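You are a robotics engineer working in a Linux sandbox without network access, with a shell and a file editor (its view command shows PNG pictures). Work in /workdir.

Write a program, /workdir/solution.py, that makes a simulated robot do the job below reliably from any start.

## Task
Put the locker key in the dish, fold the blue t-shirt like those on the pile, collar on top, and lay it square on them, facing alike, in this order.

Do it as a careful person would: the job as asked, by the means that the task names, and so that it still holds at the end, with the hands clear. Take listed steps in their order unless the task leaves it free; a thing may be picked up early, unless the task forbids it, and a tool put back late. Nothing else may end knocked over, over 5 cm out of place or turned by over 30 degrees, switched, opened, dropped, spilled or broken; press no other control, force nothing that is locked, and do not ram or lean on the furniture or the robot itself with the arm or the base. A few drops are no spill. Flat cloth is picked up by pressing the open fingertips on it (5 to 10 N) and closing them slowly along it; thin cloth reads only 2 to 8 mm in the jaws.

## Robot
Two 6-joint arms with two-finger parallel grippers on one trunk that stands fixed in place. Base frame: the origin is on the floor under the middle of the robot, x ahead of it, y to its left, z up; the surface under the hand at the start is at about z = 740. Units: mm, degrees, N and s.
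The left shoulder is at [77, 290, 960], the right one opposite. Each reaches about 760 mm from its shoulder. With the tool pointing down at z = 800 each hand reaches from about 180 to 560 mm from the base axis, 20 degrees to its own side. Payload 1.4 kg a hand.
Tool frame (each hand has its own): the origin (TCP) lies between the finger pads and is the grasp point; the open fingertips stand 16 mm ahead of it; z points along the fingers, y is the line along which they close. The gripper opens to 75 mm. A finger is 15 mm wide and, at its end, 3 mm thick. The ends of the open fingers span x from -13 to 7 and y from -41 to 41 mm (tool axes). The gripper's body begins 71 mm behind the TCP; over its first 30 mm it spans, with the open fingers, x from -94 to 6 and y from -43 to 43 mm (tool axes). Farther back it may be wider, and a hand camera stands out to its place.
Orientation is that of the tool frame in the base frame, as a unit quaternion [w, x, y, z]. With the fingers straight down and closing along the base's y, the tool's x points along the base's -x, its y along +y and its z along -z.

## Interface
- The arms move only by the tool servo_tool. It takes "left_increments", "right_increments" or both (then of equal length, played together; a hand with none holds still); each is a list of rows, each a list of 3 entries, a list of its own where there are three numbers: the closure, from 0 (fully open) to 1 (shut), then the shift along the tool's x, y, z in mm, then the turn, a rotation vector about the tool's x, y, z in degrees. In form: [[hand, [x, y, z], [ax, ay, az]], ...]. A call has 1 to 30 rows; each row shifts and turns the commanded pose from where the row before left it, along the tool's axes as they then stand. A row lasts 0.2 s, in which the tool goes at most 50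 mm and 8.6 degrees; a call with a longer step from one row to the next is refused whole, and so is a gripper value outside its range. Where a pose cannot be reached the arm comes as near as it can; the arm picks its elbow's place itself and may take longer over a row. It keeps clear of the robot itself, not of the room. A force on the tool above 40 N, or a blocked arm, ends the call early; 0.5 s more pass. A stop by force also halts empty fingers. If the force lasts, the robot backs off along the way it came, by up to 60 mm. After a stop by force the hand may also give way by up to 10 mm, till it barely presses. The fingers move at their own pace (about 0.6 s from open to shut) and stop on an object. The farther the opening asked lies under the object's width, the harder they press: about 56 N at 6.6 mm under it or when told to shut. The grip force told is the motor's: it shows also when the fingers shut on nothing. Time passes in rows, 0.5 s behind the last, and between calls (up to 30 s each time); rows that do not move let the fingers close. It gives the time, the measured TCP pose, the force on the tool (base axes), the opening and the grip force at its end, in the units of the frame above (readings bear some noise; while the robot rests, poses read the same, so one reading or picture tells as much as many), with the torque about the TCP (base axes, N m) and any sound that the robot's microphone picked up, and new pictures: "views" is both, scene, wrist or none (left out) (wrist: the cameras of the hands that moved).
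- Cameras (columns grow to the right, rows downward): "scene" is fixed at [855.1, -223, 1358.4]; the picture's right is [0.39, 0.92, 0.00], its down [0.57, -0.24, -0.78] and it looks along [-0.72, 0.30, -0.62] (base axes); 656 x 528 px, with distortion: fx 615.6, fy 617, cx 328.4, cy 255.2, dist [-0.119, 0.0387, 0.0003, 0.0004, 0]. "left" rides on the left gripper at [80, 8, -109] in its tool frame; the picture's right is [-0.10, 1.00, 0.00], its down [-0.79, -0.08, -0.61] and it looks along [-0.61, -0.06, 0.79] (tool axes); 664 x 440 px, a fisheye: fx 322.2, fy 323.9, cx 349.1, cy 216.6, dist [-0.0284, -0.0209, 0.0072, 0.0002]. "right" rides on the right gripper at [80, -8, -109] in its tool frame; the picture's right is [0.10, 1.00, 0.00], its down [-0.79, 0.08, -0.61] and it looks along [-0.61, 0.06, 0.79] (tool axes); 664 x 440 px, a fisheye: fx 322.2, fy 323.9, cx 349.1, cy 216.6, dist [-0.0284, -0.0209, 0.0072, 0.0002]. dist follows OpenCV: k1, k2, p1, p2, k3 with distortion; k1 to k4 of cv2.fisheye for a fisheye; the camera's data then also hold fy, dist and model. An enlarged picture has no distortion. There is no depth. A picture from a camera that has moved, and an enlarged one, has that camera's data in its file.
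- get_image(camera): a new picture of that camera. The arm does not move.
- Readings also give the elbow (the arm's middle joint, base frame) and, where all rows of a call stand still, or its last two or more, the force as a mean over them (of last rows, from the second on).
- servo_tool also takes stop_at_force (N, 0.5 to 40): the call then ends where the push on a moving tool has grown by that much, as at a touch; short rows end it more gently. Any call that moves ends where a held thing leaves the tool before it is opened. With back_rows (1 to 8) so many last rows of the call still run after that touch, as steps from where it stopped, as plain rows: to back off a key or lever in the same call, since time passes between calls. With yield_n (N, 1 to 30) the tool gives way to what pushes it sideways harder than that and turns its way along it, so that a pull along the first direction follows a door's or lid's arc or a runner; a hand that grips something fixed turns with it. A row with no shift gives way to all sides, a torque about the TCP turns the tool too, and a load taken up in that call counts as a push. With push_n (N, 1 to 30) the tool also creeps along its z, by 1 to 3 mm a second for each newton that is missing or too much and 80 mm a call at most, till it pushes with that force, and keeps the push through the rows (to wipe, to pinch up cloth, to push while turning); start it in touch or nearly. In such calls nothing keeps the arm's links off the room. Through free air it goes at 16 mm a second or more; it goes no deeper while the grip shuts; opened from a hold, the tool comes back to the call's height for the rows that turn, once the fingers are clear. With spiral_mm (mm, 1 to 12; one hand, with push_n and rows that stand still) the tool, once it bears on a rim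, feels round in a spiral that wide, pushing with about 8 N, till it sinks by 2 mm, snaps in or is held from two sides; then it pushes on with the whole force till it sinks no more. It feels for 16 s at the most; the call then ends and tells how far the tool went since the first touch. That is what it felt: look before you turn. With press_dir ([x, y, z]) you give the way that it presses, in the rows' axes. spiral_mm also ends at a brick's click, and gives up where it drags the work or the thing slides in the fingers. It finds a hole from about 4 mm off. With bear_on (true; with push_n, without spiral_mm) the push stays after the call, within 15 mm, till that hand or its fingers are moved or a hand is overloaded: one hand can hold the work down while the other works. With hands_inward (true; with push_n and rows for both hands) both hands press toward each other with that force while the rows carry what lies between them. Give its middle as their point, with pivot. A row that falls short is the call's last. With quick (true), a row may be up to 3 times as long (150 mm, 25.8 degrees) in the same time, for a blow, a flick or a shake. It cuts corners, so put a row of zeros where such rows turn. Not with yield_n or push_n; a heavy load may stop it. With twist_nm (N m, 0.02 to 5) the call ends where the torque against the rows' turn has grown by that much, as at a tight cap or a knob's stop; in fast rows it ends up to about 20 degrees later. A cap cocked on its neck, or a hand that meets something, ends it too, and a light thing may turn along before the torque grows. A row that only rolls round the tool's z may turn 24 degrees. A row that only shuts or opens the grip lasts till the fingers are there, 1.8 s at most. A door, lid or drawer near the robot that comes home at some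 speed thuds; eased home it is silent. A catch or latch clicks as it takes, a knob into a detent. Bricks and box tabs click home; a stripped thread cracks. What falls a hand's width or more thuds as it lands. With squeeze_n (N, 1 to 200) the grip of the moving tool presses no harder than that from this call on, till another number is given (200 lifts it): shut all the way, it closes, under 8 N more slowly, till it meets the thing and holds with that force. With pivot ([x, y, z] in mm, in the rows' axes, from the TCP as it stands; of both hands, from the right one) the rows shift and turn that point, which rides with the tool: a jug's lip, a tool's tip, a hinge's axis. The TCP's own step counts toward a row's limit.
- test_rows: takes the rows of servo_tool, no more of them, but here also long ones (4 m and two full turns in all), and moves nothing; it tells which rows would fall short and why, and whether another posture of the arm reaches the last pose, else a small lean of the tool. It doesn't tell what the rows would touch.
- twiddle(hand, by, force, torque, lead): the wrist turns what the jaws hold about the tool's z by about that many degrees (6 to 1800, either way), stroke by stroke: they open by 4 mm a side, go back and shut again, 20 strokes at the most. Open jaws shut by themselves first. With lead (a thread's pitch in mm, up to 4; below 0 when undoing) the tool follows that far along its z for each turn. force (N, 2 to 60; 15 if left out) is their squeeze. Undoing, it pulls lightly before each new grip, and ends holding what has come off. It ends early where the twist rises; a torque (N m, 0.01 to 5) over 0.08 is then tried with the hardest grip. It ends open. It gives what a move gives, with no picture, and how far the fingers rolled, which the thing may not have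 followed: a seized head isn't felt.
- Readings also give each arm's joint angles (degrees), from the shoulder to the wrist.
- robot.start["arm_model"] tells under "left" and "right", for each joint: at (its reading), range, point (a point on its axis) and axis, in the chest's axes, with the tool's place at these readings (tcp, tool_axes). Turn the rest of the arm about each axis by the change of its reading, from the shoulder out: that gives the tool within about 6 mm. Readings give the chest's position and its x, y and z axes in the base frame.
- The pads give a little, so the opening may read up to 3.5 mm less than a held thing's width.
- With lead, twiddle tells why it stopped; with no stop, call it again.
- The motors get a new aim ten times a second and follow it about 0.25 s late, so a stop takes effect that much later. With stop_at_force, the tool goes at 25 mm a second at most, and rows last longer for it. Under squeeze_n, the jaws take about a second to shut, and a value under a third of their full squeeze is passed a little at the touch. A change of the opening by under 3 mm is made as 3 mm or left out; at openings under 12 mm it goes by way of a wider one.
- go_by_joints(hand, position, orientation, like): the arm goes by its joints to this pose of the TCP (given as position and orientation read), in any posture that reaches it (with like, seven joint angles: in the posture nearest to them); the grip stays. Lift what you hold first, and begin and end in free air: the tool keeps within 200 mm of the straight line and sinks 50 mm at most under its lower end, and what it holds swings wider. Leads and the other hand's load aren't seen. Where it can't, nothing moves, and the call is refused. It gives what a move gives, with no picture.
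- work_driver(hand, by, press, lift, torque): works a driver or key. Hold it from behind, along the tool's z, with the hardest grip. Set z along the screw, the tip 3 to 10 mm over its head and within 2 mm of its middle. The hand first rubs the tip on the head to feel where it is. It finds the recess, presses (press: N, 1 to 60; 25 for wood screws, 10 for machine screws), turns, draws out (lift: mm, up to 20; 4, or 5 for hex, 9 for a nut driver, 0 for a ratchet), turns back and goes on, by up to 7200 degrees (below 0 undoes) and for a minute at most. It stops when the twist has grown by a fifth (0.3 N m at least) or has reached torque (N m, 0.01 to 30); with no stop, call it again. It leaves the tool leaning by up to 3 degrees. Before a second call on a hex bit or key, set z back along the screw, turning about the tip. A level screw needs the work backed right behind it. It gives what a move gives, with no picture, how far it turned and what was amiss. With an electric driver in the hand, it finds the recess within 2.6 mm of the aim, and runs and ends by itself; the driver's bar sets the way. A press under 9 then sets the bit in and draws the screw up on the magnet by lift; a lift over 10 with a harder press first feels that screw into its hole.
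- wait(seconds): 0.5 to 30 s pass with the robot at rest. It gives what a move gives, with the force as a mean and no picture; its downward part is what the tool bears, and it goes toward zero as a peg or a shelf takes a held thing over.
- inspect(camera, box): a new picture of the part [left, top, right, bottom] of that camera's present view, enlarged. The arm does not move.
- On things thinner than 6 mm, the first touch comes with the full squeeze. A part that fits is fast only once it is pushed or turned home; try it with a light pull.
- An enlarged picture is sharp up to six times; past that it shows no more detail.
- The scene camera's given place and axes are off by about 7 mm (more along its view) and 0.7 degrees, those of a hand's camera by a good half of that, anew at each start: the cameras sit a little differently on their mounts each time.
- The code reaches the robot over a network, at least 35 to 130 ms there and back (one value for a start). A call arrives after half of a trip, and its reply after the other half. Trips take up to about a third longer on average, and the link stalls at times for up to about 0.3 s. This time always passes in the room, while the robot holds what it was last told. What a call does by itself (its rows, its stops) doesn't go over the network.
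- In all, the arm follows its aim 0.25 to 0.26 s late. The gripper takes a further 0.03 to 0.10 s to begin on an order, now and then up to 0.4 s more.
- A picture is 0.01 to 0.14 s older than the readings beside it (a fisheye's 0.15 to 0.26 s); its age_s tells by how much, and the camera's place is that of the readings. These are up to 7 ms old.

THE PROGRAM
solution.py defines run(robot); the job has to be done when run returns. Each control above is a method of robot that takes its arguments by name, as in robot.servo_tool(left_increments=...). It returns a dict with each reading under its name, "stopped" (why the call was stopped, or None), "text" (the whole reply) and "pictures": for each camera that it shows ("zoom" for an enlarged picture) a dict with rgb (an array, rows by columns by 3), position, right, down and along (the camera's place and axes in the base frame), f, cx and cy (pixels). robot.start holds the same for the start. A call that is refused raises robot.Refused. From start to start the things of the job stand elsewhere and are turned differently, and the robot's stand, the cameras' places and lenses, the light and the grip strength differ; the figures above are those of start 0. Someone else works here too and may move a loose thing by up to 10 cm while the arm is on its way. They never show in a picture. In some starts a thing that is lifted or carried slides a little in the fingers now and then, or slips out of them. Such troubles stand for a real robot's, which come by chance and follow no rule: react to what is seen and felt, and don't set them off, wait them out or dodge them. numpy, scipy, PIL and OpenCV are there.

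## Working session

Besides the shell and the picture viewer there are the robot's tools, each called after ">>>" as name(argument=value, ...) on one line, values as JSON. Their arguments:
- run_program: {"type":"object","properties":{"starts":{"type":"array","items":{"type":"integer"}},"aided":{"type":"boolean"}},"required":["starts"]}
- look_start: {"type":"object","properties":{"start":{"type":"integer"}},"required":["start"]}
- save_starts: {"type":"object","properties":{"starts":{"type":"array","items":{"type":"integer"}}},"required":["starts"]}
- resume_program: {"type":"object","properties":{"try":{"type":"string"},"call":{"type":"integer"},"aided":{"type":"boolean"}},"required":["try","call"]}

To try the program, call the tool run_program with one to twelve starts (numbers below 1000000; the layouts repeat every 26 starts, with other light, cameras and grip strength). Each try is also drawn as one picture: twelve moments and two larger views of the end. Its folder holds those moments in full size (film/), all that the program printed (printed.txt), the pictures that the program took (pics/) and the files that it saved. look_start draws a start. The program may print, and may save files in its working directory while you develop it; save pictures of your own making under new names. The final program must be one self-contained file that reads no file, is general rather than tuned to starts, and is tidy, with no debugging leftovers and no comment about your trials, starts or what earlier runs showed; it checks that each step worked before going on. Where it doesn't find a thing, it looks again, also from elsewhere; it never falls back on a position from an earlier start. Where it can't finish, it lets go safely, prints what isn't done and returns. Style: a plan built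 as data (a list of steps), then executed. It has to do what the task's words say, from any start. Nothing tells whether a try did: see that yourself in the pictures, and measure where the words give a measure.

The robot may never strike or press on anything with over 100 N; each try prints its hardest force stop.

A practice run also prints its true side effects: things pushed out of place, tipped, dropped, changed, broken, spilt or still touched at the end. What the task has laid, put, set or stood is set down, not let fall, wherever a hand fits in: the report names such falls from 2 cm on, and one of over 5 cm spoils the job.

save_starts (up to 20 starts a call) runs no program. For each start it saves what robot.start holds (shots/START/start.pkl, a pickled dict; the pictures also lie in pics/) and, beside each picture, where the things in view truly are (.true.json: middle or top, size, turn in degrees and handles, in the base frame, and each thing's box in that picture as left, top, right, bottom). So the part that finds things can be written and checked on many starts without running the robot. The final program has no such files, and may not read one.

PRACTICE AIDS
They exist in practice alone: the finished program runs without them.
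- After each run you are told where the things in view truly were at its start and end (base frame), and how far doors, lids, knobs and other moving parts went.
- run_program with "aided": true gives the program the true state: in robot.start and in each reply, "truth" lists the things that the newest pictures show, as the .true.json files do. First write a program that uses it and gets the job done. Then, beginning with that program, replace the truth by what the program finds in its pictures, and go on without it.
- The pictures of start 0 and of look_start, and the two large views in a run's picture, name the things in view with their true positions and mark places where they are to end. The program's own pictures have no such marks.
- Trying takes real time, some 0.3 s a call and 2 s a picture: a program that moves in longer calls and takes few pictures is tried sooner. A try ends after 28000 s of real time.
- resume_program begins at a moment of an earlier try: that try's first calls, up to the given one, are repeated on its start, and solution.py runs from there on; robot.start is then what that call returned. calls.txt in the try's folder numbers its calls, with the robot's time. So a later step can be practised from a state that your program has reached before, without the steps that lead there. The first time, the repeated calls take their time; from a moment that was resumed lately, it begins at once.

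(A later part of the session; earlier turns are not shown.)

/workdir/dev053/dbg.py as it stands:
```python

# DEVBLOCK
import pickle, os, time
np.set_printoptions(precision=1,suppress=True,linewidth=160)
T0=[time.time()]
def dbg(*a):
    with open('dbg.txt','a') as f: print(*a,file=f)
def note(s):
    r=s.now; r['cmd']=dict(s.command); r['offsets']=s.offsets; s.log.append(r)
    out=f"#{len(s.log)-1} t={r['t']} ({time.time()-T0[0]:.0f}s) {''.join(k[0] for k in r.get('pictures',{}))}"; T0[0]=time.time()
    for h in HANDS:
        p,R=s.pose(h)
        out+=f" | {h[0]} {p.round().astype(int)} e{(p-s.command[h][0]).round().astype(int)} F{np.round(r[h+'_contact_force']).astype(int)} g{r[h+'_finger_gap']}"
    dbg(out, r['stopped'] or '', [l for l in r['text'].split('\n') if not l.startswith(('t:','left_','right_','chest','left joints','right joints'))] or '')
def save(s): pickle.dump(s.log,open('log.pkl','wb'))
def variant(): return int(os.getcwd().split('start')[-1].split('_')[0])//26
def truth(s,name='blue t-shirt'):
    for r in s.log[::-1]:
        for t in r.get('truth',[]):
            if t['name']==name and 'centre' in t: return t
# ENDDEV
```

```bash
cd /workdir && wc -l dev/base.py dev/see.py dev/cal.py dev/shape.py dev/push.py dev/job.py dev/dbg.py dev/e9.py && cat dev/mk.sh && cat dev/base.py
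```

```text
  346 dev/base.py
  163 dev/see.py
   63 dev/cal.py
   80 dev/shape.py
  107 dev/push.py
  547 dev/job.py
   21 dev/dbg.py
    9 dev/e9.py
 1336 total
#!/bin/bash
cd /workdir; cat dev/base.py dev/see.py dev/cal.py dev/shape.py dev/push.py dev/dbg.py "$@" > solution.py; python3 -m py_compile solution.py; date
import contextlib
import functools
import itertools
import re
from collections import namedtuple

import cv2
import numpy as np
from scipy.spatial.transform import Rotation as Rot

HANDS = ('left', 'right')
SIDE = {'left': 1, 'right': -1}
TABLE = 740.
X, Y, Z = np.eye(3)
DOWN = np.diag([-1., 1, -1])


# ---------------------------------------------------------------- geometry
def vec(*a):
    return np.array(a, float)


def norm(v):
    return np.linalg.norm(v)


def unit(v):
    return np.asarray(v, float) / (norm(v) + 1e-12)


def toward(deg):
    return vec(np.cos(np.radians(deg)), np.sin(np.radians(deg)), 0)


def heading(v):
    return np.degrees(np.arctan2(v[1], v[0]))


def wrap(deg, period=360.):
    return (deg + period / 2) % period - period / 2


def level(p, height=0.):
    """The point that lies so high over the table below p."""
    return vec(p[0], p[1], TABLE + height)


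def rot(axis, deg):
    return Rot.from_rotvec(unit(axis) * np.radians(deg)).as_matrix()


def turn_between(R0, R1):
    return np.degrees(Rot.from_matrix(R0.T @ R1).as_rotvec())


def slerp(R0, R1, t):
    return R0 @ Rot.from_rotvec(np.radians(turn_between(R0, R1)) * t).as_matrix()


# ---------------------------------------------------------------- the arms' kinematics
LOW, HIGH = vec(-148, -88, 2, -85, 5, -116), vec(173, 118, 175, 85, 175, 116)
STIFFNESS = vec(78, 78, 78, 35, 13, 13)      # N m per radian
FRICTION = vec(.3, .45, .45, .8, .35, .3)    # degrees that a joint trails its command, at least
LEAD = vec(2, 2, 2, 3, 3, 3)                 # degrees by which a command may run ahead to make up for a lag
TIP = 12.                                    # cloth is held this far ahead of the TCP


def inverse(hand, p, R):
    """Joint angles for (arrays of) tool poses, and how far they are from the arm's limits."""
    def dot(a, b):
        return (a * b).sum(-1)
    s, x, z = SIDE[hand], R[..., 0], R[..., 2]
    w = p - 166.3 * z - 44 * x - vec(60, 300 * s, 960)
    az = np.arctan2(w[..., 1], w[..., 0])
    e = np.stack([np.cos(az), np.sin(az), 0 * az], -1)
    n = np.cross(Z, e)
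    u = z - dot(z, n)[..., None] * n
    u = u / (np.linalg.norm(u, axis=-1, keepdims=True) + 1e-9)
    w = w - 74 * u
    r, up, upper, fore = dot(w, e) - 20, w[..., 2], 264., 252.24
    d = np.clip(np.hypot(r, up), 30, upper + fore - 1e-6)
    a = np.arctan2(up, r) + np.arccos((upper ** 2 + d * d - fore ** 2) / (2 * upper * d))
    b = np.degrees(a - np.arccos(np.clip((d * d - upper ** 2 - fore ** 2) / (2 * upper * fore), -1, 1))) - 13.76
    x0 = np.cross(n, u)
    q = np.stack([-s * np.degrees(az), 90 - np.degrees(a), np.degrees(a) - b,
                  wrap(b - np.degrees(np.arctan2(u[..., 2], dot(u, e)))),
                  90 + s * np.degrees(np.arcsin(np.clip(dot(z, n), -1, 1))),
                  -s * np.degrees(np.arctan2(dot(x, np.cross(z, x0)), dot(x, x0)))], -1)
    return q, np.minimum(np.minimum(q - LOW, HIGH - q).min(-1), (upper + fore - np.hypot(r, up)) / 2)


def forward(hand, q):
    """The tool's place and axes, and a point and the axis of each joint."""
    s = SIDE[hand]
    points = [(60, 920), (80, 960), (80, 1224), (325, 1284), (325, 1210), (325, 1174)]
    R, t, axes = np.eye(3), np.zeros(3), []
    for (x, z), axis, deg in zip(points, (-s * Z, Y, Y, Y, s * X, s * Z), q - vec(0, 0, 90, 90, 90, 0)):
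        p, step = vec(x, 300 * s, z), rot(axis, deg)
        axes.append((R @ p + t, R @ axis))
        R, t = R @ step, t + R @ (p - step @ p)
    return R @ vec(281, 300 * s, 1043.7) + t, R @ DOWN, axes


def jacobian(hand, q, at):
    return np.array([np.r_[np.cross(axis, at - p) / 1000, axis] for p, axis in forward(hand, q)[2]]).T


def bearing(hand, p):
    """The heading of a point as seen from the arm's base."""
    return heading(p - vec(60, 300 * SIDE[hand], 0))


def tool_pose(tip, roll, lean):
    """The hand is turned by roll about the vertical; then its fingers lean the way of, and by, lean."""
    R = Rot.from_rotvec(np.radians(np.cross(lean, Z))).as_matrix() @ rot(Z, roll) @ DOWN
    return tip - TIP * R[..., 2], R


def reaching(hand, tip, roll, lean, way=None, spare=5.):
    """The lean nearest to the wanted one, along the given heading, at which the arm gets there."""
    more = np.arange(-40, 136, 2.)
    leans = lean + more[:, None] * toward(bearing(hand, tip) if way is None else way)
    room = inverse(hand, *tool_pose(tip, roll, leans))[1]
    good = room >= min(spare, room.max() - .3)
    return leans[good][np.argmin(abs(more[good]))]


def can_reach(hand, tip, roll, lean, spare=1.):
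    return inverse(hand, *tool_pose(tip, roll, lean))[1] >= spare


def pressing(hand, p, R, force):
    """The command that makes the soft arm, held at this pose, exert that force with its fingertips."""
    q = inverse(hand, p, R)[0]
    return forward(hand, q + np.degrees(force @ jacobian(hand, q, p + 16 * R[:, 2])[:3] / STIFFNESS))[:2]


# ---------------------------------------------------------------- moving
Way = namedtuple('Way', 'tip roll grip lean force step', defaults=(None, None, np.zeros(3), np.zeros(3), 47.))


class Trouble(Exception):
    """A step did not come out as it should."""


def joints(reply, hand):
    return np.delete(np.array(reply[hand + '_joint angles'], float), 2)


def increments(start, goals):
    """The rows that lead from a pose through a list of (place, axes, closure)."""
    return [[float(np.clip(grip, 0, 1)), (R0.T @ (p - p0)).tolist(), turn_between(R0, R).tolist()]
            for (p0, R0, *_), (p, R, grip) in zip([start] + goals, goals)]


class Arms:
    """Moves the fingertips through way points; keeps the commanded poses and the last readings."""

    def __init__(self, robot):
        self.robot, self.now = robot, robot.start
        self.offsets = {h: np.zeros(6) for h in HANDS}
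        self.command = {h: self.pose(h) for h in HANDS}
        self.way = {h: Way(p + TIP * R[:, 2], 0., 0.) for h, (p, R) in self.command.items()}
        self.trailing = {h: joints(self.now, h) for h in HANDS}     # where friction alone would leave the joints
        self.adrift = set()
        self.log = [robot.start]  # DEV

    def pose(self, hand):
        return np.array(self.now[hand + '_position']), \
            Rot.from_quat(np.roll(self.now[hand + '_orientation'], -1)).as_matrix()

    def tip(self, hand):
        p, R = forward(hand, joints(self.now, hand) + self.offsets[hand])[:2]
        return p + TIP * R[:, 2]

    def gap(self, hand):
        return self.now[hand + '_finger_gap']

    def aim(self, hand, p, R):
        """The command that brings the hand truly to this pose."""
        return forward(hand, inverse(hand, p, R)[0] - self.offsets[hand])[:2]

    def route(self, ways):
        """The poses, one a row, by which the hands go through their way points in step, and the last way points."""
        paths, here = {h: [] for h in ways}, {h: self.way[h] for h in ways}
        for i in range(max(map(len, ways.values()))):
            goal, n = {}, 1
            for h in ways:
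                w, a = ways[h][min(i, len(ways[h]) - 1)], here[h]
                roll = a.roll if w.roll is None else w.roll
                goal[h] = b = Way(w.tip, roll, a.grip if w.grip is None else w.grip,
                                  reaching(h, w.tip, roll, w.lean), w.force)
                swing = norm(turn_between(tool_pose(a.tip, a.roll, a.lean)[1], tool_pose(b.tip, b.roll, b.lean)[1]))
                n = max(n, int(np.ceil(max(norm(b.tip - a.tip) / w.step, swing / 7.8))))
            for h in ways:
                for t in np.arange(1, n + 1) / n:
                    tip, roll, grip, lean, force = (a + (b - a) * t for a, b in zip(here[h][:5], goal[h][:5]))
                    if not can_reach(h, tip, roll, lean, 3):
                        lean = reaching(h, tip, roll, lean, spare=3.5)
                    paths[h].append((*pressing(h, *tool_pose(tip, roll, lean), force), grip))
            here = goal
        return paths, here

    def clear(self, **ways):
        """Whether the arms can go through these way points without meeting their limits or the robot."""
        if not all(can_reach(h, w.tip, w.roll, reaching(h, w.tip, w.roll, w.lean)) for h in ways for w in ways[h]):
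            return False
        call = {}
        for h, path in self.route(ways)[0].items():
            some = path[::-1 - len(path) // 14][::-1]
            call[h + '_increments'] = increments(self.command[h], [(*self.aim(h, p, R), 0.) for p, R, _ in some])
        text = self.robot.test_rows(**call)['text']
        if 'fall short' in text: dbg('test', text[:150])  # DEV
        return 'would fall short' not in text

    def cut_up(self, goals):
        """Adds goals wherever the step from one to the next is too long for a row."""
        rows, last = [], self.command
        for goal in goals:
            n = 1 + int(max(max(norm(p - last[h][0]) / 49.5, norm(turn_between(last[h][1], R)) / 8.5)
                            for h, (p, R, _) in goal.items()))
            rows += [{h: (last[h][0] + (p - last[h][0]) * k / n, slerp(last[h][1], R, k / n), grip)
                      for h, (p, R, grip) in goal.items()} for k in range(1, n + 1)]
            last = goal
        return rows

    def play(self, paths, views='none', jolts=0):
        """Plays lists of (place, axes, closure), one entry a row, and goes on after so many stops by force."""
        goals = [{h: (*self.aim(h, p, R), grip) for h, (p, R, grip) in zip(paths, row)} for row in zip(*paths.values())]
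        shortfalls = 0
        while goals:
            goals = self.cut_up(goals)
            call = {h + '_increments': increments(self.command[h], [g[h] for g in goals[:30]]) for h in paths}
            if min(inverse(h, *g[h][:2])[1] for h in paths for g in goals) < 0: dbg('UNREACH', [g[0] for g in goals[-1].values()])  # DEV
            self.now = self.robot.servo_tool(**call, views=views if len(goals) <= 30 else 'none')
            early = re.search(r'(?:out of reach.*?|stopped in )row (\d+)', self.now['text'])
            count, stopped = int(early[1]) if early else 30, self.now['stopped']
            done, goals = goals[:count], goals[count:]
            for h in paths:
                self.command[h] = done[-1][h][:2]
                for goal in done:
                    q = inverse(h, *goal[h][:2])[0]
                    self.trailing[h] = np.clip(self.trailing[h], q - FRICTION, q + FRICTION)
            note(self)  # DEV
            if early or stopped:
                self.adrift.update(paths)
                shortfalls += 1
            if stopped or shortfalls > 3:
                for h in paths:
                    self.take_up(h)
                if 'force' not in str(stopped) or shortfalls > jolts:
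                    raise Trouble('the arm stopped: %s' % (stopped or 'out of reach'))
                goals = done[-1:] + goals

    def take_up(self, hand):
        """Goes on from where the hand is read to be."""
        self.command[hand], self.trailing[hand] = self.pose(hand), joints(self.now, hand)
        p, R = forward(hand, inverse(hand, *self.command[hand])[0] + self.offsets[hand])[:2]
        lean = np.degrees(np.arccos(np.clip(-R[2, 2], -1, 1))) * unit(R[:, 2] * vec(1, 1, 0))
        ahead = bearing(hand, p)
        roll = ahead + wrap(heading((tool_pose(p, 0, lean)[1].T @ R)[:, 0] * vec(1, -1, 0)) - ahead)
        self.way[hand] = Way(p + TIP * R[:, 2], roll, 1. if self.gap(hand) < 9 else 1 - self.gap(hand) / 75, lean)

    def resync(self):
        """After a stop the commanded pose is known only roughly; a move by the joints makes it exact again."""
        for h in sorted(self.adrift):
            p, R = self.command[h]
            dbg('resync', h, self.pose(h)[0] - p)  # DEV
            try:
                self.now = self.robot.go_by_joints(hand=h, position=p.tolist(), like=self.now[h + '_joint angles'],
                                                   orientation=np.roll(Rot.from_matrix(R).as_quat(), 1).tolist())
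            except self.robot.Refused as e:
                dbg('refused', e)  # DEV
                continue
            note(self)  # DEV
            self.adrift.discard(h)

    def move(self, left=None, right=None, rest=0, settle=False, **options):
        """Both hands go through their way points in step; then they stand for some rows."""
        paths, last = self.route({h: w if isinstance(w, list) else [w] for h, w in zip(HANDS, (left, right)) if w})
        if settle:      # the joints come home from one side, so that their play is always taken up alike
            for h, path in paths.items():
                before = forward(h, inverse(h, *path[-1][:2])[0] - vec(.6, 0, 0, 3, 3, 5))[:2]
                path += [(*before, path[-1][2])] * 2 + path[-1:]
        self.play({h: p + p[-1:] * rest for h, p in paths.items()}, **options)
        self.way.update(last)

    def squeeze(self, hand, grip):
        """Opens or shuts the fingers where the hand stands."""
        self.now = self.robot.servo_tool(**{hand + '_increments': [[grip, [0, 0, 0], [0, 0, 0]]] * 2})
        self.way[hand] = self.way[hand]._replace(grip=grip)
        note(self)  # DEV
        if self.now['stopped']:
            self.adrift.add(hand)
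            self.take_up(hand)

    def creep(self, hand, *ways):
        """Goes to close way points, one a call, and makes up for what the joints are seen to lag."""
        for w in ways:
            w = w._replace(lean=reaching(hand, w.tip, w.roll, w.lean))
            goal, read = inverse(hand, *tool_pose(w.tip, w.roll, w.lean))[0], joints(self.now, hand)
            lead = self.trailing[hand] - read + FRICTION * np.clip((goal - self.offsets[hand] - read) / .2, -1, 1)
            (p0, R0), (p, R) = self.command[hand], forward(hand, goal + np.clip(lead, -LEAD, LEAD))[:2]
            p0, R0 = forward(hand, inverse(hand, p0, R0)[0] + self.offsets[hand])[:2]
            self.play({hand: [(p0 + (p - p0) * t, slerp(R0, R, t), w.grip) for t in (.5, 1, 1)]})
            self.way[hand] = w
            dbg('creep', self.tip(hand) - w.tip, lead)  # DEV

    def shove(self, hand, ways, forces):
        """Takes one hand through close way points, exerting the given force at each."""
        poses = [tool_pose(w.tip, w.roll, reaching(hand, w.tip, w.roll, w.lean)) for w in ways]
        self.play({hand: [(*pressing(hand, *pose, f), ways[0].grip) for pose, f in zip(poses, forces)]})
        self.way[hand] = ways[-1]._replace(lean=reaching(hand, *ways[-1][:2], ways[-1].lean))

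    def pinch(self, left=None, right=None, force=6., **options):
        """Presses the open fingertips on the cloth at these way points and shuts them slowly."""
        ways, paths = {h: w for h, w in (('left', left), ('right', right)) if w}, {}
        for h, w in ways.items():
            a = self.way[h]
            (p0, R0), grip = tool_pose(a.tip, a.roll, a.lean), a.grip
            p, R = tool_pose(w.tip + 4 * Z, w.roll, w.lean)
            q, S = pressing(h, p, R, -force * Z)
            paths[h] = [(p0 + (p + 12 * Z - p0) * t, slerp(R0, R, t), grip) for t in (1 / 3, 2 / 3, 1)] \
                + [(p + (q - p) * t, slerp(R, S, t), grip) for t in (0, .5, 1)] \
                + [(q + 1.2 * Z * (k % 2 == 0), S, min(1, grip + (1 - grip) * k / 5)) for k in range(7)]
        self.play(paths, **options)
        self.way.update({h: w._replace(grip=1.) for h, w in ways.items()})


def upright(hand, spot, roll, grip=None):
    """A way point at which both fingertips stand level, with as little lean as the reach allows."""
    side = roll if abs(wrap(bearing(hand, spot) - roll)) < 90 else roll + 180
    return Way(spot, roll, grip, reaching(hand, spot, roll, np.zeros(3), side))


def sighting(hand, target, roll, distance=330.):
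    """A way point from which the camera sees the target clear of the fingers."""
    lean = np.zeros(3)
    for _ in range(8):
        tip = target - tool_pose(target, roll, lean)[1] @ (vec(80, 0, -109 - TIP) + distance * vec(-.21, 0, .98))
        lean = (lean + reaching(hand, tip, roll, np.zeros(3), spare=7.)) / 2
    return Way(tip, roll, 0., lean)


def raised(way, height, **changes):
    return way._replace(tip=way.tip + height * Z, **changes)
```

```bash
cd /workdir && cat dev/job.py
```

```text
# ---------------------------------------------------------------- the job
def outlook(tip, roll, lean):
    return Way(vec(*tip), roll, 0., vec(*lean, 0))


CORNERS = dict(left=outlook((308, 429, 1244), -55, (53, 1)), right=outlook((308, -429, 1244), 55, (53, -1)))
OVER_RIGHT = dict(left=outlook((230, 140, 1120), -3, (12, -25)), right=outlook((345, -221, 1319), -88, (61, -4)))
OVER_LEFT = dict(left=outlook((345, 221, 1319), 88, (61, 4)), right=outlook((230, -140, 1120), 3, (12, 25)))
LANE = 140.                                     # the y along which the shirt is spread
SHOULDER_LINE = 726.                            # the x to which its shoulders then reach
DISH_ASIDE = 485.                               # the y at which the dish is clear of the spread shirt
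PILE_NEAR = Fit(vec(502, -350, TABLE), -62., 1.)    # where both hands reach over the pile
PILE_HEIGHT, SHIRT_HEIGHT = 39., 30.
PINCH_INSET = 12.                               # from the first fold to where the left hand pinches
PULL = 4.5                                      # with which the hands draw apart, so that the shirt hangs smooth
LAYING = [  # the hands over the pile: to the left, height, step, turn, forward
    (-104, 534, 45, -4, -23), (-104, 535, 45, -4, -23), (-104, 536, 45, -4, -23),   # the shirt comes to rest
    (-89, 504, 40, -4, -23), (1, 350, 35, -5, -28),                                 # its left sleeve touches down
    (36, 312, 25, -6, 12), (228, 287, 35, -3, 4),                                   # its left side is drawn smooth
    (202, 267, 35, -2.5, 2), (-7, 182, 30, 0, 2), (-133, 14, 30, 3.2, 0)]           # its chest is laid over that


def pair(stations, apart, roll=0., right_roll=0., pull=0.):
    """Way points for both hands at the ends of a level line: (x, y, height, turn, step) of its middle."""
    ways = {h: [] for h in HANDS}
    for x, y, z, turn, step in stations:
        for h in HANDS:
            tip = vec(x, y, TABLE + 5 + z) + SIDE[h] * apart / 2 * toward(turn + 90)
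            ahead, wanted = bearing(h, tip), roll + turn + right_roll * (h == 'right')
            ways[h].append(Way(tip, np.clip(wanted, ahead - 108, ahead + 108),
                               force=SIDE[h] * pull * toward(turn + 90), step=step))
    return ways


class Job:
    def __init__(self, robot):
        self.arms = Arms(robot)
        self.front = self.seen = self.knob = self.dish = self.dish_home = self.pile = self.pile_home = None
        self.label = Fit(STRIPE_TO_MIDDLE * X, 0., 1.)      # the pile as seen from the stripe on its top
        self.laid = False

    # ------------------------------------------------------------ shared moves
    def look(self, **ways):
        self.arms.move(**ways, rest=2, settle=True, views='wrist')
        self.seen = [View(self.arms.now, h, self.arms.offsets[h]) for h in ways]
        self.arms.resync()
        return self.seen

    def look_round(self):
        return [view for poses in (OVER_LEFT, OVER_RIGHT, CORNERS) for view in self.look(**poses)]

    def holds(self, *hands):
        for h in hands:
            if not .3 < self.arms.gap(h) < 25:
                raise Trouble('the %s hand has no cloth' % h)

    def carry(self, **ways):
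        self.arms.move(**ways, jolts=2)
        self.holds(*ways)

    def let_go(self, *hands):
        """Opens a little; the fingers then swing upright as they rise, so that no fold stays hung on them."""
        ways = {}
        for h in hands:
            w = self.arms.way[h]._replace(grip=.65)
            across = toward(w.roll + 90)
            swung = w._replace(lean=w.lean - 1.4 * (w.lean @ across) * across, grip=.55)
            ways[h] = [raised(w, 1.5), w, raised(w, 1.5), raised(w, 22, step=12), raised(swung, 40),
                       raised(swung, 50, roll=w.roll + 14), raised(swung, 60, roll=w.roll - 14),
                       Way(w.tip + 130 * Z, w.roll)]
        self.arms.move(**ways)

    def pinch(self, force=6., **grasps):
        """Pinches the cloth up from just above it; a hand that gets none tries harder, and clear of the edge."""
        missed = dict(grasps)
        for more in (0, 1.5, 3):
            self.arms.pinch(**missed, force=force + more)
            dbg('gaps', [self.arms.gap(h) for h in grasps])  # DEV
            missed = {h: w for h, w in missed.items() if self.arms.gap(h) < 1}
            if not missed:
                break
            again = {h: w._replace(tip=w.tip + 12 * X * (w.tip[0] < self.front + 45)) for h, w in missed.items()}
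            self.arms.move(**{h: [raised(w, 4, grip=1.), raised(w, 6), raised(w, 6), raised(again[h], 35)]
                              for h, w in missed.items()})
            missed = again
        self.holds(*grasps)

    def take(self, choices, force=6.):
        """Pinches the cloth up with the first of these grasps that the arms can take."""
        for grasps in choices:
            if self.arms.clear(**{h: [raised(w, 170), w, w._replace(force=-7 * Z)] for h, w in grasps.items()}):
                dbg('choice', [(round(w.roll), round(norm(w.lean))) for w in grasps.values()])  # DEV
                self.arms.move(**{h: [raised(w, 170), raised(w, 70)] for h, w in grasps.items()})
                return self.pinch(force, **grasps)
        raise Trouble('the arms cannot take the cloth there')

    def stand_clear(self):
        """Sets down what the hands hold and takes them out of the way."""
        arms = self.arms
        busy = [h for h in HANDS if arms.way[h].grip > .9 and arms.gap(h) > .3]
        lowered = {}
        for h in busy:
            w = arms.way[h]
            spot = vec(max(w.tip[0], self.front + 40), w.tip[1], 0)
            height = min(w.tip[2] - TABLE, 20 if arms.gap(h) > 25 else 60)
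            lowered[h] = [Way(level(spot, w.tip[2] - TABLE)), Way(level(spot, height), step=30)]
        if busy:
            arms.move(**lowered)
            self.let_go(*busy)
        low = {h: raised(w, 130, step=30) for h, w in arms.way.items() if w.tip[2] < TABLE + 130}
        if low:
            arms.move(**low)
        for h in sorted(HANDS, key=lambda h: -SIDE[h] * arms.way[h].tip[1]):
            arms.move(**{h: CORNERS[h]})

    def survey(self):
        views = [View(self.arms.now, h) for h in HANDS if h in self.arms.now.get('pictures', ())] + self.look_round()
        self.arms.offsets = calibrate(views)
        self.front = table_edge(views[-6:])
        dbg('survey', self.front, self.arms.offsets)  # DEV

    # ------------------------------------------------------------ the key and the dish
    def see_dish(self, near):
        """The dish from close by, and that picture; where it is gone, it is sought from afar."""
        grip = float(self.arms.way['left'].grip > .9)
        for _ in range(3):
            view, = self.look(left=upright('left', level(near, 140), 0., grip))
            dish = Map([view], View.dark, 23.).fit(DISH, near, 130, span(0, 45, 3))
            dbg('dish', near, dish)  # DEV
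            if dish.score > .45 and norm(dish.at - level(near)) < 50:
                return dish, view
            near = dish.at if dish.score > .45 else find_dish(self.look(left=CORNERS['left']._replace(grip=grip))).at
        raise Trouble('the dish is not in sight')

    def pick_key(self, hand, knob):
        """Lifts the key by its knob; tells how its blade stands to the hand."""
        arms, roll = self.arms, bearing(hand, knob)
        for _ in range(3):
            view, = self.look(**{hand: raised(upright(hand, knob, roll, 0.), 75)})
            seen = knob_pixel(view)
            if seen is None:
                raise Trouble('the key is not under the hand')
            was, knob = knob, view.ground(seen, knob[2] + 2)[0] - 2 * Z
            if norm(knob - was) < 25:
                break
        blade = blade_heading(view, knob)
        dbg('key', knob, blade)  # DEV
        off = wrap(blade - roll, 180)
        roll += off - np.clip(off, -40, 40)
        grasp = upright(hand, knob + (hand == 'right') * 3 * Z - 2 * Z, roll, .2)
        arms.move(**{hand: [raised(grasp, 50), raised(grasp, 12, step=20)]})
        arms.creep(hand, grasp)
        arms.squeeze(hand, 1.)
        if not 26 < arms.gap(hand) < 38:
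            arms.squeeze(hand, .2)
            raise Trouble('the key is not in the fingers')
        arms.move(**{hand: raised(grasp, 75, grip=1.)})
        return blade - roll

    def set_key(self, hand, goal, blade):
        """Sets the key down with its middle at the goal."""
        arms, roll = self.arms, bearing(hand, goal)
        down = upright(hand, goal + 10 * Z - 12 * toward(roll + blade), roll, 1.)
        arms.move(**{hand: [raised(down, 75), raised(down, 12, step=20)]})
        if arms.gap(hand) < 15:
            raise Trouble('the key has left the fingers')
        arms.creep(hand, down)
        arms.squeeze(hand, .38)
        arms.move(**{hand: [raised(down, 50, grip=.38, step=25), raised(down, 160, grip=.38)]})

    def key_into_dish(self):
        views = self.look(**CORNERS)
        dish, knob = find_dish(views), find_key(views)
        if knob is None:
            knob = find_key(self.look_round())
        if knob is None:
            raise Trouble('the key is not in sight')
        ahead = bearing('left', knob)
        if not can_reach('left', knob, ahead, 28 * toward(ahead)):
            spot = free_spot(views, self.front)
            self.set_key('right', spot, self.pick_key('right', knob))
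            seen = find_key(self.look(right=CORNERS['right']))
            knob = level(spot, 12) if seen is None else seen
        if norm(level(knob) - dish.at) > 40:
            blade = self.pick_key('left', knob)
            self.arms.move(left=upright('left', level(dish.at, 95), 0., 1.))
            dish, _ = self.see_dish(dish.at)
            self.set_key('left', level(dish.at, 4), blade)
        self.dish = self.dish_with_key(dish.at)

    def dish_with_key(self, near):
        dish, view = self.see_dish(near)
        self.knob = find_key([view])
        if self.knob is None or abs((self.knob - dish.at) @ rot(Z, dish.angle))[:2].max() > 42:
            raise Trouble('the key is not in the dish')
        return dish

    def slide_dish(self, goal, near_enough):
        """Draws the dish along by its rim, away from the key's knob, until it is seen at the goal."""
        arms, radii = self.arms, itertools.cycle((52, 64, 40))
        radius = next(radii)
        for _ in range(6):
            dish = self.dish
            if norm(dish.at - goal) < near_enough:
                return
            roll = wrap(dish.angle, 90)
            side = toward(roll + 90) * (-1 if (self.knob - dish.at) @ toward(roll + 90) > 11 else 1)
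            rim = upright('left', level(dish.at, 10) + radius * side, roll, .42)
            end = upright('left', rim.tip + goal - dish.at + 6 * unit(goal - dish.at), roll, 1.)
            arms.move(left=[raised(rim, 60), rim._replace(step=20)], rest=1)
            dbg('rim', arms.tip('left') - rim.tip)  # DEV
            if arms.tip('left')[2] < rim.tip[2] + 12:
                arms.squeeze('left', 1.)
            if 1 < arms.gap('left') < 15:
                arms.move(left=end._replace(step=30), rest=1)
            else:
                radius = next(radii)
            arms.squeeze('left', .65)
            arms.move(left=raised(arms.way['left'], 50, step=25))
            self.dish = self.dish_with_key(arms.way['left'].tip - 52 * side)
        if norm(self.dish.at - goal) > 2 * near_enough:
            raise Trouble('the dish does not come where it should')

    def dish_aside(self):
        if self.dish_home is None:
            self.dish_home = self.dish.at
        self.slide_dish(level((self.dish.at[0], max(self.dish.at[1], DISH_ASIDE))), 20)
        self.arms.move(left=CORNERS['left'])

    def dish_back(self):
        if self.dish_home is not None:
            self.dish = self.dish_with_key(self.dish.at)
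            self.slide_dish(self.dish_home, 16)
            self.arms.move(left=CORNERS['left'])

    # ------------------------------------------------------------ the pile
    def see_stripe(self, near):
        """The stripe on top of a pile that stands about there."""
        pose, height = OVER_RIGHT['right'], PILE_HEIGHT + SHIRT_HEIGHT * self.laid
        best = Fit(placed(near, -STRIPE_TO_MIDDLE, 0), near.angle, 0.)
        for y in (np.clip(near.at[1] + 270, -221, -90), None, -300, -60):
            way = pose._replace(tip=vec(pose.tip[0], y, pose.tip[2])) if y else \
                sighting('right', best.at + height * Z, bearing('right', best.at), 400.)
            stripe = find_stripe(self.look(right=way), best.at, best.angle, height, 60.)
            dbg('pile', near[:2], stripe)  # DEV
            if stripe and stripe.score > best.score:
                best = stripe
            if best.score > 140 or (y is None and best.score > 115):
                break
        if best.score < 100:
            raise Trouble('the pile is not in sight')
        return best

    def see_pile(self, near):
        stripe = self.see_stripe(near)
        self.pile = Fit(placed(stripe, *self.label.at[:2]), stripe.angle + self.label.angle, 1.)

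    def drag_pile(self, push):
        """Slides the pile by pressing on its top."""
        points, headings, piles = push_path(self.pile, push, 20)
        points, headings = points + [points[-1] + 14 * toward(headings[-1])], np.r_[headings, headings[-1]]
        ways = [Way(p + (PILE_HEIGHT + 2) * Z, bearing('right', p), 1.) for p in points]
        forces = [5.3 * toward(a) - 6 * Z for a in headings]
        self.arms.move(right=[raised(ways[0], 130), raised(ways[0], 45), raised(ways[0], 22, step=15)])
        self.arms.shove('right', [raised(ways[0], k) for k in (14, 7, 0, 0, 0, 0, 0)] + ways + ways[-1:] * 4,
                        [-f * Z for f in (0, 0, 0, 1.5, 3, 4.5, 6)] + forces + forces[-1:] + [-f * Z for f in (4.8, 2.4, 0)])
        self.arms.move(right=raised(ways[-1], 130))
        return push, piles[-1]

    def push_pile(self, pushes):
        """Slides the pile by its side, with the fingertips just over the table, by the first push that has room."""
        arms = self.arms
        for push in pushes:
            ways, room = side_push(self.pile, push)
            if room > -4 and arms.clear(right=[raised(ways[0], 160), ways[0], ways[-1]]):
                break
        else:
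            raise Trouble('the hand cannot get at the pile')
        dbg('push', np.round([push.point.real, push.point.imag, np.degrees(np.angle(push.way)), push.amount]), room, ways[0].roll, ways[0].lean)  # DEV
        _, headings, piles = push_path(self.pile, push, 22)
        table, felt = raised(ways[0], -PUSH_HEIGHT), 4.
        arms.move(right=[raised(table, 170), raised(table, 70), raised(table, 24, step=20)])
        if table.tip[0] > self.front + 20:      # a light touch tells the table's true height
            arms.shove('right', [raised(table, k) for k in (15, 8, 3, 0, 0, 0)], [-f * Z for f in (0, 0, 0, 1.5, 3, 4.5)])
            felt = np.clip(arms.tip('right')[2] - table.tip[2], -7, 9)
            dbg('felt', arms.tip('right') - table.tip)  # DEV
        try:
            arms.creep('right', *(raised(w, felt) for w in ways))
        except Trouble as e:
            dbg('STOP', e)  # DEV
        dbg('pushed')  # DEV
        end = arms.way['right']
        end = end._replace(tip=end.tip - .7 * STAND_OFF * toward(headings[-1]) + 14 * Z, step=20)
        arms.move(right=[end, raised(end, 170, step=47)])
        return push, piles[-1]

    def slide_pile(self, goal, leftmost, tolerance):
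        """Slides the pile, a push at a time, until it is seen at the goal within so many mm and degrees."""
        in_vain = []

        def off(pile, other):
            return max(norm(pile.at - other.at) / tolerance[0], abs(pile.angle - other.angle) / tolerance[1])
        for count in range(10):
            if off(self.pile, goal) < 1 + .08 * count:
                return
            was = self.pile
            pushes = next_pushes(was, goal, min(self.front + 90, goal.at[0]), leftmost, not self.laid, in_vain)
            if not pushes:
                break
            if not self.laid: dbg('drag', np.round([pushes[0].point.real, np.degrees(np.angle(pushes[0].way)), pushes[0].amount]))  # DEV
            push, expected = self.push_pile(pushes) if self.laid else self.drag_pile(pushes[0])
            self.see_pile(expected)
            dbg('at', self.pile[:2], goal[:2])  # DEV
            if off(self.pile, was) < .25 * off(expected, was):
                in_vain.append(push)
        if off(self.pile, goal) > 2.2:
            raise Trouble('the pile does not come where it should')

    def fetch_pile(self):
        self.see_pile(self.pile or Fit(vec(540, -480, TABLE), 0., 1.))
        self.pile_home = self.pile_home or self.pile
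        self.slide_pile(PILE_NEAR, -120, (18, 6))

    def pile_back(self):
        if self.pile_home:
            self.see_pile(self.pile)
            self.slide_pile(self.pile_home._replace(at=placed(self.pile_home, 0, 3)), 0, (15, 10))
            self.arms.move(right=CORNERS['right'])

    # ------------------------------------------------------------ the shirt
    def find_corner(self, outline, near, radius, angle, looks):
        """A corner of the hem, from the first of these looks that shows it well."""
        fits = []
        for poses in looks:
            fits.append(Map(self.look(**poses)).fit(outline, near, radius, span(angle, 21, 3)))
            dbg('corner', fits[-1])  # DEV
            if fits[-1].score > .7:
                break
        best = max(fits, key=lambda fit: fit.score)
        if best.score < .52:
            raise Trouble('a corner of the hem is not in sight')
        return best

    def take_hem(self):
        """The right hand takes the near corner of the hem."""
        arms, along_edge = self.arms, outlook((max(self.front + 85, 260), -100, 1100), 40, (11, 26))
        corner = self.find_corner(NEAR_HEM_CORNER, vec(self.front + 50, 230, 0), 150, -87,
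                                  [dict(right=along_edge), dict(right=OVER_LEFT['right']), dict(left=CORNERS['left'])])
        arms.move(right=Way(vec(max(self.front + 90, 330), -50, 950), 45, .4))
        self.take(dict(right=upright('right', placed(corner, 20, inset), bearing('right', corner.at) + turn, .4))
                  for inset, turn in ((26, -23), (30, -3), (34, 12), (48, 0), (62, 0), (80, 0)))

    def spread(self):
        """Draws the hem out until the left hand can take its other corner, lifts the shirt and lays it flat."""
        arms, near = self.arms, self.arms.way['right']
        end = level((max(near.tip[0], 285), near.tip[1] - 376), 60)
        self.carry(right=[raised(near, 40), Way(end + vec(-10, 170, 0), near.roll), Way(end, 90)])
        expected = level(end) + 445 * toward(69)
        corner = self.find_corner(FAR_HEM_CORNER, expected, 90, -35, [dict(left=way) for way in (
            CORNERS['left'], sighting('left', expected, -20, 400.), OVER_LEFT['left'])])
        far = upright('left', placed(corner, 22, -22), corner.angle, .4)
        arms.move(left=raised(far, 70))
        self.pinch(left=far)
        for path in ([(430, 250, 47), (330, 560, 47), (330, 705, 40), (330, 706, 40)],
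                     [(560, 690, 47), (620, 650, 47), (665, 595, 45), (680, 560, 40), (270, 200, 35), (268, 25, 35)]):
            self.carry(**pair([(x, LANE, z, 0, step) for x, z, step in path], 460, 0, 120))
        self.let_go(*HANDS)

    def fold_in_half(self):
        """Lifts the shirt by both sides at its waist, so that it hangs double, and lays it down chest up."""
        views = self.look(**CORNERS)
        stripe, top = find_stripe(views, vec(600, LANE, 0), 0., shortest=100.), Map(views)
        if not stripe or norm(stripe.at - vec(605, LANE, TABLE)) > 90 or abs(stripe.angle) > 25:
            raise Trouble('the shirt does not lie flat, chest up')
        # The long side shows the body's heading better than the stripe does; a shirt that lies short holds slack.
        side = top.extent(placed(stripe, -180, 0), stripe.angle + 90, 290, 30)
        shoulder = placed(stripe, top.extent(placed(stripe, 0, 110), stripe.angle, 260, 30), 110)
        slack = np.clip(SHOULDER_LINE - shoulder[0], -35, 35)
        stripe = stripe._replace(angle=stripe.angle + np.clip((HALF_BODY - side) / np.pi, -7, 7) - .055 * slack)
        line = placed(stripe, .42 * slack - STRIPE_TO_WAIST, 0)
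        dbg('slack', slack, side)  # DEV
        reach = {h: top.extent(line, stripe.angle + 90 * SIDE[h], 275) for h in HANDS}
        dbg('flat', stripe, reach)  # DEV
        self.take([{h: upright(h, line + (reach[h] - 20) * toward(stripe.angle + 90 * SIDE[h]), stripe.angle + 90, .4)
                    for h in HANDS}])
        x, y, _ = line
        self.half = Fit(vec(max(331, self.front + 40), LANE, TABLE), -5., 1.)
        apart = max(sum(reach.values()) - 30, 445)
        self.carry(**pair([(x, y, 60, stripe.angle, 30), (x + 30, LANE, 410, 0, 40)], apart, 90))
        ways = pair([(*placed(self.half, d, 0)[:2], z, self.half.angle, step) for d, z, step in
                     ((min(370, 715 - self.half.at[0]), 385, 47), (100, 100, 47), (0, 14, 25))], apart, 90)
        for h in HANDS:
            ways[h][-1] = ways[h][-1]._replace(lean=30 * toward(self.half.angle))
        self.carry(**ways)
        self.let_go(*HANDS)

    def sight_pile(self):
        """The pile as each hand sees it from near where it will lay the shirt."""
        self.see_pile(self.pile)
        pile = self.pile
        stripe, seen = placed(pile, -STRIPE_TO_MIDDLE, 0), {}
        dbg('mark', Fit(stripe, pile.angle, 1))  # DEV
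        for h in ('right', 'left'):
            views = self.look(**{h: sighting(h, placed(pile, -STRIPE_TO_MIDDLE, -40) + PILE_HEIGHT * Z, pile.angle, 300.)})
            seen[h] = find_stripe(views, stripe, pile.angle, PILE_HEIGHT) or pile._replace(at=stripe)
            dbg('sight', seen[h])  # DEV
            if h == 'right':
                self.arms.move(right=CORNERS['right'])
        angle = np.mean([pile.angle] + [s.angle for s in seen.values()])
        return {h: Fit(s.at + STRIPE_TO_MIDDLE * toward(angle), angle, 1.) for h, s in seen.items()}

    def sight_half(self):
        """The doubled shirt: its stripe as the left hand sees it, its neck as the right does, and how far it reaches."""
        far = self.look(**CORNERS)
        stripe = find_stripe(far, placed(self.half, 125, 0), self.half.angle, 8.)
        if not stripe:
            raise Trouble('the shirt does not lie doubled, chest up')
        crease = Map(far, height=6.).fit([(0, 160), (0, -160)], placed(stripe, -125, 0), 40, span(self.half.angle, 12, 1))
        axis = Fit(stripe.at, (stripe.angle + crease.angle) / 2, 1.)
        back = Map(far, height=6.).extent(placed(axis, 0, -REAR_INSET), axis.angle + 180, 180)
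        dbg('half', stripe, crease.angle, crease.score, back)  # DEV
        if crease.score < .5 or not 90 < back < 175:
            raise Trouble('the shirt does not lie doubled')
        left, right = self.look(left=sighting('left', placed(axis, -62, 10), axis.angle, 370.),
                                right=sighting('right', placed(axis, 175, -90), axis.angle))
        chest = find_stripe([left], axis.at, axis.angle, 8.) or axis
        shoulders = Map([right], height=5.)
        neck = shoulders.fit(NECKLINE, placed(axis, STRIPE_TO_NECK, 0), 44, span(axis.angle, 14, 2), 6)
        dbg('close', chest, neck)  # DEV
        if neck.score < .55:
            neck = axis._replace(at=placed(axis, STRIPE_TO_NECK, 0))
        angle = (axis.angle + 2 * heading(neck.at - chest.at)) / 3
        chest, neck = chest._replace(angle=angle), neck._replace(angle=angle)
        back = (back + Map([left], height=8.).extent(placed(chest, 0, -REAR_INSET), angle + 180, 180)) / 2
        front = STRIPE_TO_NECK - 70 + shoulders.extent(placed(neck, -70, -FORE_INSET), angle, 100)
        dbg('reach', back, front, angle)  # DEV
        return chest, neck, back, front, heading(neck.at - chest.at) - crease.angle

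    def fold_onto_pile(self):
        """Lifts the doubled shirt along the line of its right fold and lays it to and fro, so that both sides go under."""
        piles = self.sight_pile()
        chest, neck, back, front, skew = self.sight_half()
        ahead = min(165, front - 22, STRIPE_TO_HEM - 2 * back - 28)
        inward = np.clip(3.2 * (skew + .5), -9, 16)    # the side folds are to run square to the first one
        dbg('inward', inward)  # DEV
        rear = placed(chest, PINCH_INSET - back, inward - REAR_INSET)
        fore = placed(neck, ahead - STRIPE_TO_NECK, -FORE_INSET)
        roll = chest.angle
        self.take((dict(left=Way(rear, roll - a, .5, lean * toward(roll - a)),
                        right=upright('right', fore, roll + b, .25))
                   for a, b in ((0, 0), (12, 0), (15, 12), (24, 20), (32, 28), (42, 36))
                   for lean in (14, 25, 36)), 8.)
        grasps = dict(self.arms.way)
        apart = norm(fore - grasps['left'].tip) + 8
        along = (ahead - STRIPE_TO_NECK + PINCH_INSET) / 2 - 8
        x, y, _ = (rear + fore) / 2
        ways = pair([(x, y, 100, roll + 90, 30), (x - 30, y - 10, 400, roll + 70, 40),
                     (x - 60, y - 60, 550, roll + 55, 40)], apart, -90, pull=PULL)
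        for h, grasp in grasps.items():
            ways[h][0] = raised(grasp, 100, grip=1., force=ways[h][0].force, step=30)
            ways[h][1] = ways[h][1]._replace(lean=grasp.lean)
        self.carry(**ways)
        ways = {h: pair([(*placed(pile, along + shift, across)[:2], z + PILE_HEIGHT, pile.angle + 90 + turn, step)
                         for across, z, step, turn, shift in LAYING], apart, -90, pull=PULL)[h]
                for h, pile in piles.items()}
        for h, pile in piles.items():
            ways[h][-2] = ways[h][-2]._replace(force=.6 * ways[h][-2].force)
            ways[h][-1] = ways[h][-1]._replace(force=0 * Z, lean=30 * toward(pile.angle + 90))
        self.carry(**{h: w[:3] for h, w in ways.items()})
        self.laid = True
        self.carry(**{h: w[3:] for h, w in ways.items()})
        self.let_go(*HANDS)
        self.slack, self.under = 8 + .4 * (165 - ahead), piles['right']

    def smooth_collar(self):
        """The collar has sagged in the air; the open fingertips draw it forward, which smooths the chest."""
        arms, pile = self.arms, self.under
        arms.move(left=CORNERS['left'])
        self.look(right=sighting('right', placed(pile, 30, 0) + 60 * Z, pile.angle, 380.)); dbg('laid0', self.slack)  # DEV
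        first = upright('right', placed(pile, LENGTH / 2 - 60, 0) + (PILE_HEIGHT + 12) * Z, pile.angle, 0.)
        length = min(self.slack, 30.) + 10
        ways = [first._replace(tip=first.tip + d * toward(pile.angle)) for d in np.linspace(0, length, 5)]
        press, pull = -4 * Z, 2 * toward(pile.angle)
        arms.move(right=[raised(first, 80), raised(first, 28, step=20)])
        arms.shove('right', [raised(first, k) for k in (18, 9, 0, 0, 0)] + ways + ways[-1:] * 4,
                   [k * press for k in (0, 0, 0, .5, 1)] + [press + pull] * 7 + [press / 2, 0 * Z])
        dbg('drawn', (arms.tip('right') - first.tip) @ rot(Z, pile.angle), length)  # DEV
        arms.move(right=[raised(ways[-1], 25, step=12), raised(ways[-1], 110)])

    def check_pile(self):
        """Looks whether the shirt lies square on the pile, and notes where its stripe is on it."""
        stripe = self.see_stripe(self.pile)
        beyond = borders(self.seen, self.pile, PILE_HEIGHT) - vec(LENGTH, WIDTH, LENGTH, WIDTH) / 2
        dbg('laid', beyond)  # DEV
        label = Fit((self.pile.at - stripe.at) @ rot(Z, stripe.angle), self.pile.angle - stripe.angle, 1.)
        dbg('label', label)  # DEV
        if norm(label.at - STRIPE_TO_MIDDLE * X) > 45 or abs(label.angle) > 14:
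            raise Trouble('the shirt does not lie square on the pile')
        self.label = label
        if beyond.max() > 50:
            raise Trouble('a part of the shirt sticks out')


Step = namedtuple('Step', 'name act tries tidies', defaults=(False,))
PLAN = [
    Step('look over the table', Job.survey, 2),
    Step('put the key in the dish', Job.key_into_dish, 4),
    Step('make room by moving the dish aside', Job.dish_aside, 2),
    Step('take the shirt by its hem', Job.take_hem, 3),
    Step('spread the shirt', Job.spread, 1),
    Step('bring the pile within reach of both hands', Job.fetch_pile, 2),
    Step('fold the shirt in half', Job.fold_in_half, 2),
    Step('fold its sides under and lay it on the pile', Job.fold_onto_pile, 2),
    Step('smooth its collar', Job.smooth_collar, 1),
    Step('make sure that it lies square', Job.check_pile, 2),
    Step('put the pile back', Job.pile_back, 2, tidies=True),
    Step('put the dish back', Job.dish_back, 2, tidies=True),
]


def attempt(job, step):
    """Whether the step came out right in one of its tries; after each failure the hands let go and stand clear."""
    for _ in range(step.tries):
        try:
            dbg('==', step.act.__name__)  # DEV
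            step.act(job)
            return True
        except (Trouble, job.arms.robot.Refused) as trouble:
            print('Could not %s: %s.' % (step.name, trouble))
            dbg('TROUBLE', trouble)  # DEV
        for _ in range(2):
            with contextlib.suppress(Trouble, job.arms.robot.Refused):
                job.stand_clear()
                break
    return False


def run(robot):
    job, undone = Job(robot), []
    for step in PLAN:
        if (undone and not step.tidies) or not attempt(job, step):
            undone.append(step.name)
        save(job.arms)  # DEV
    with contextlib.suppress(Exception): job.look(**CORNERS); job.see_pile(job.pile); dbg('end'); zoom(job); save(job.arms)  # DEV
    print('Not done: %s.' % '; '.join(undone) if undone else 'Done.')
```

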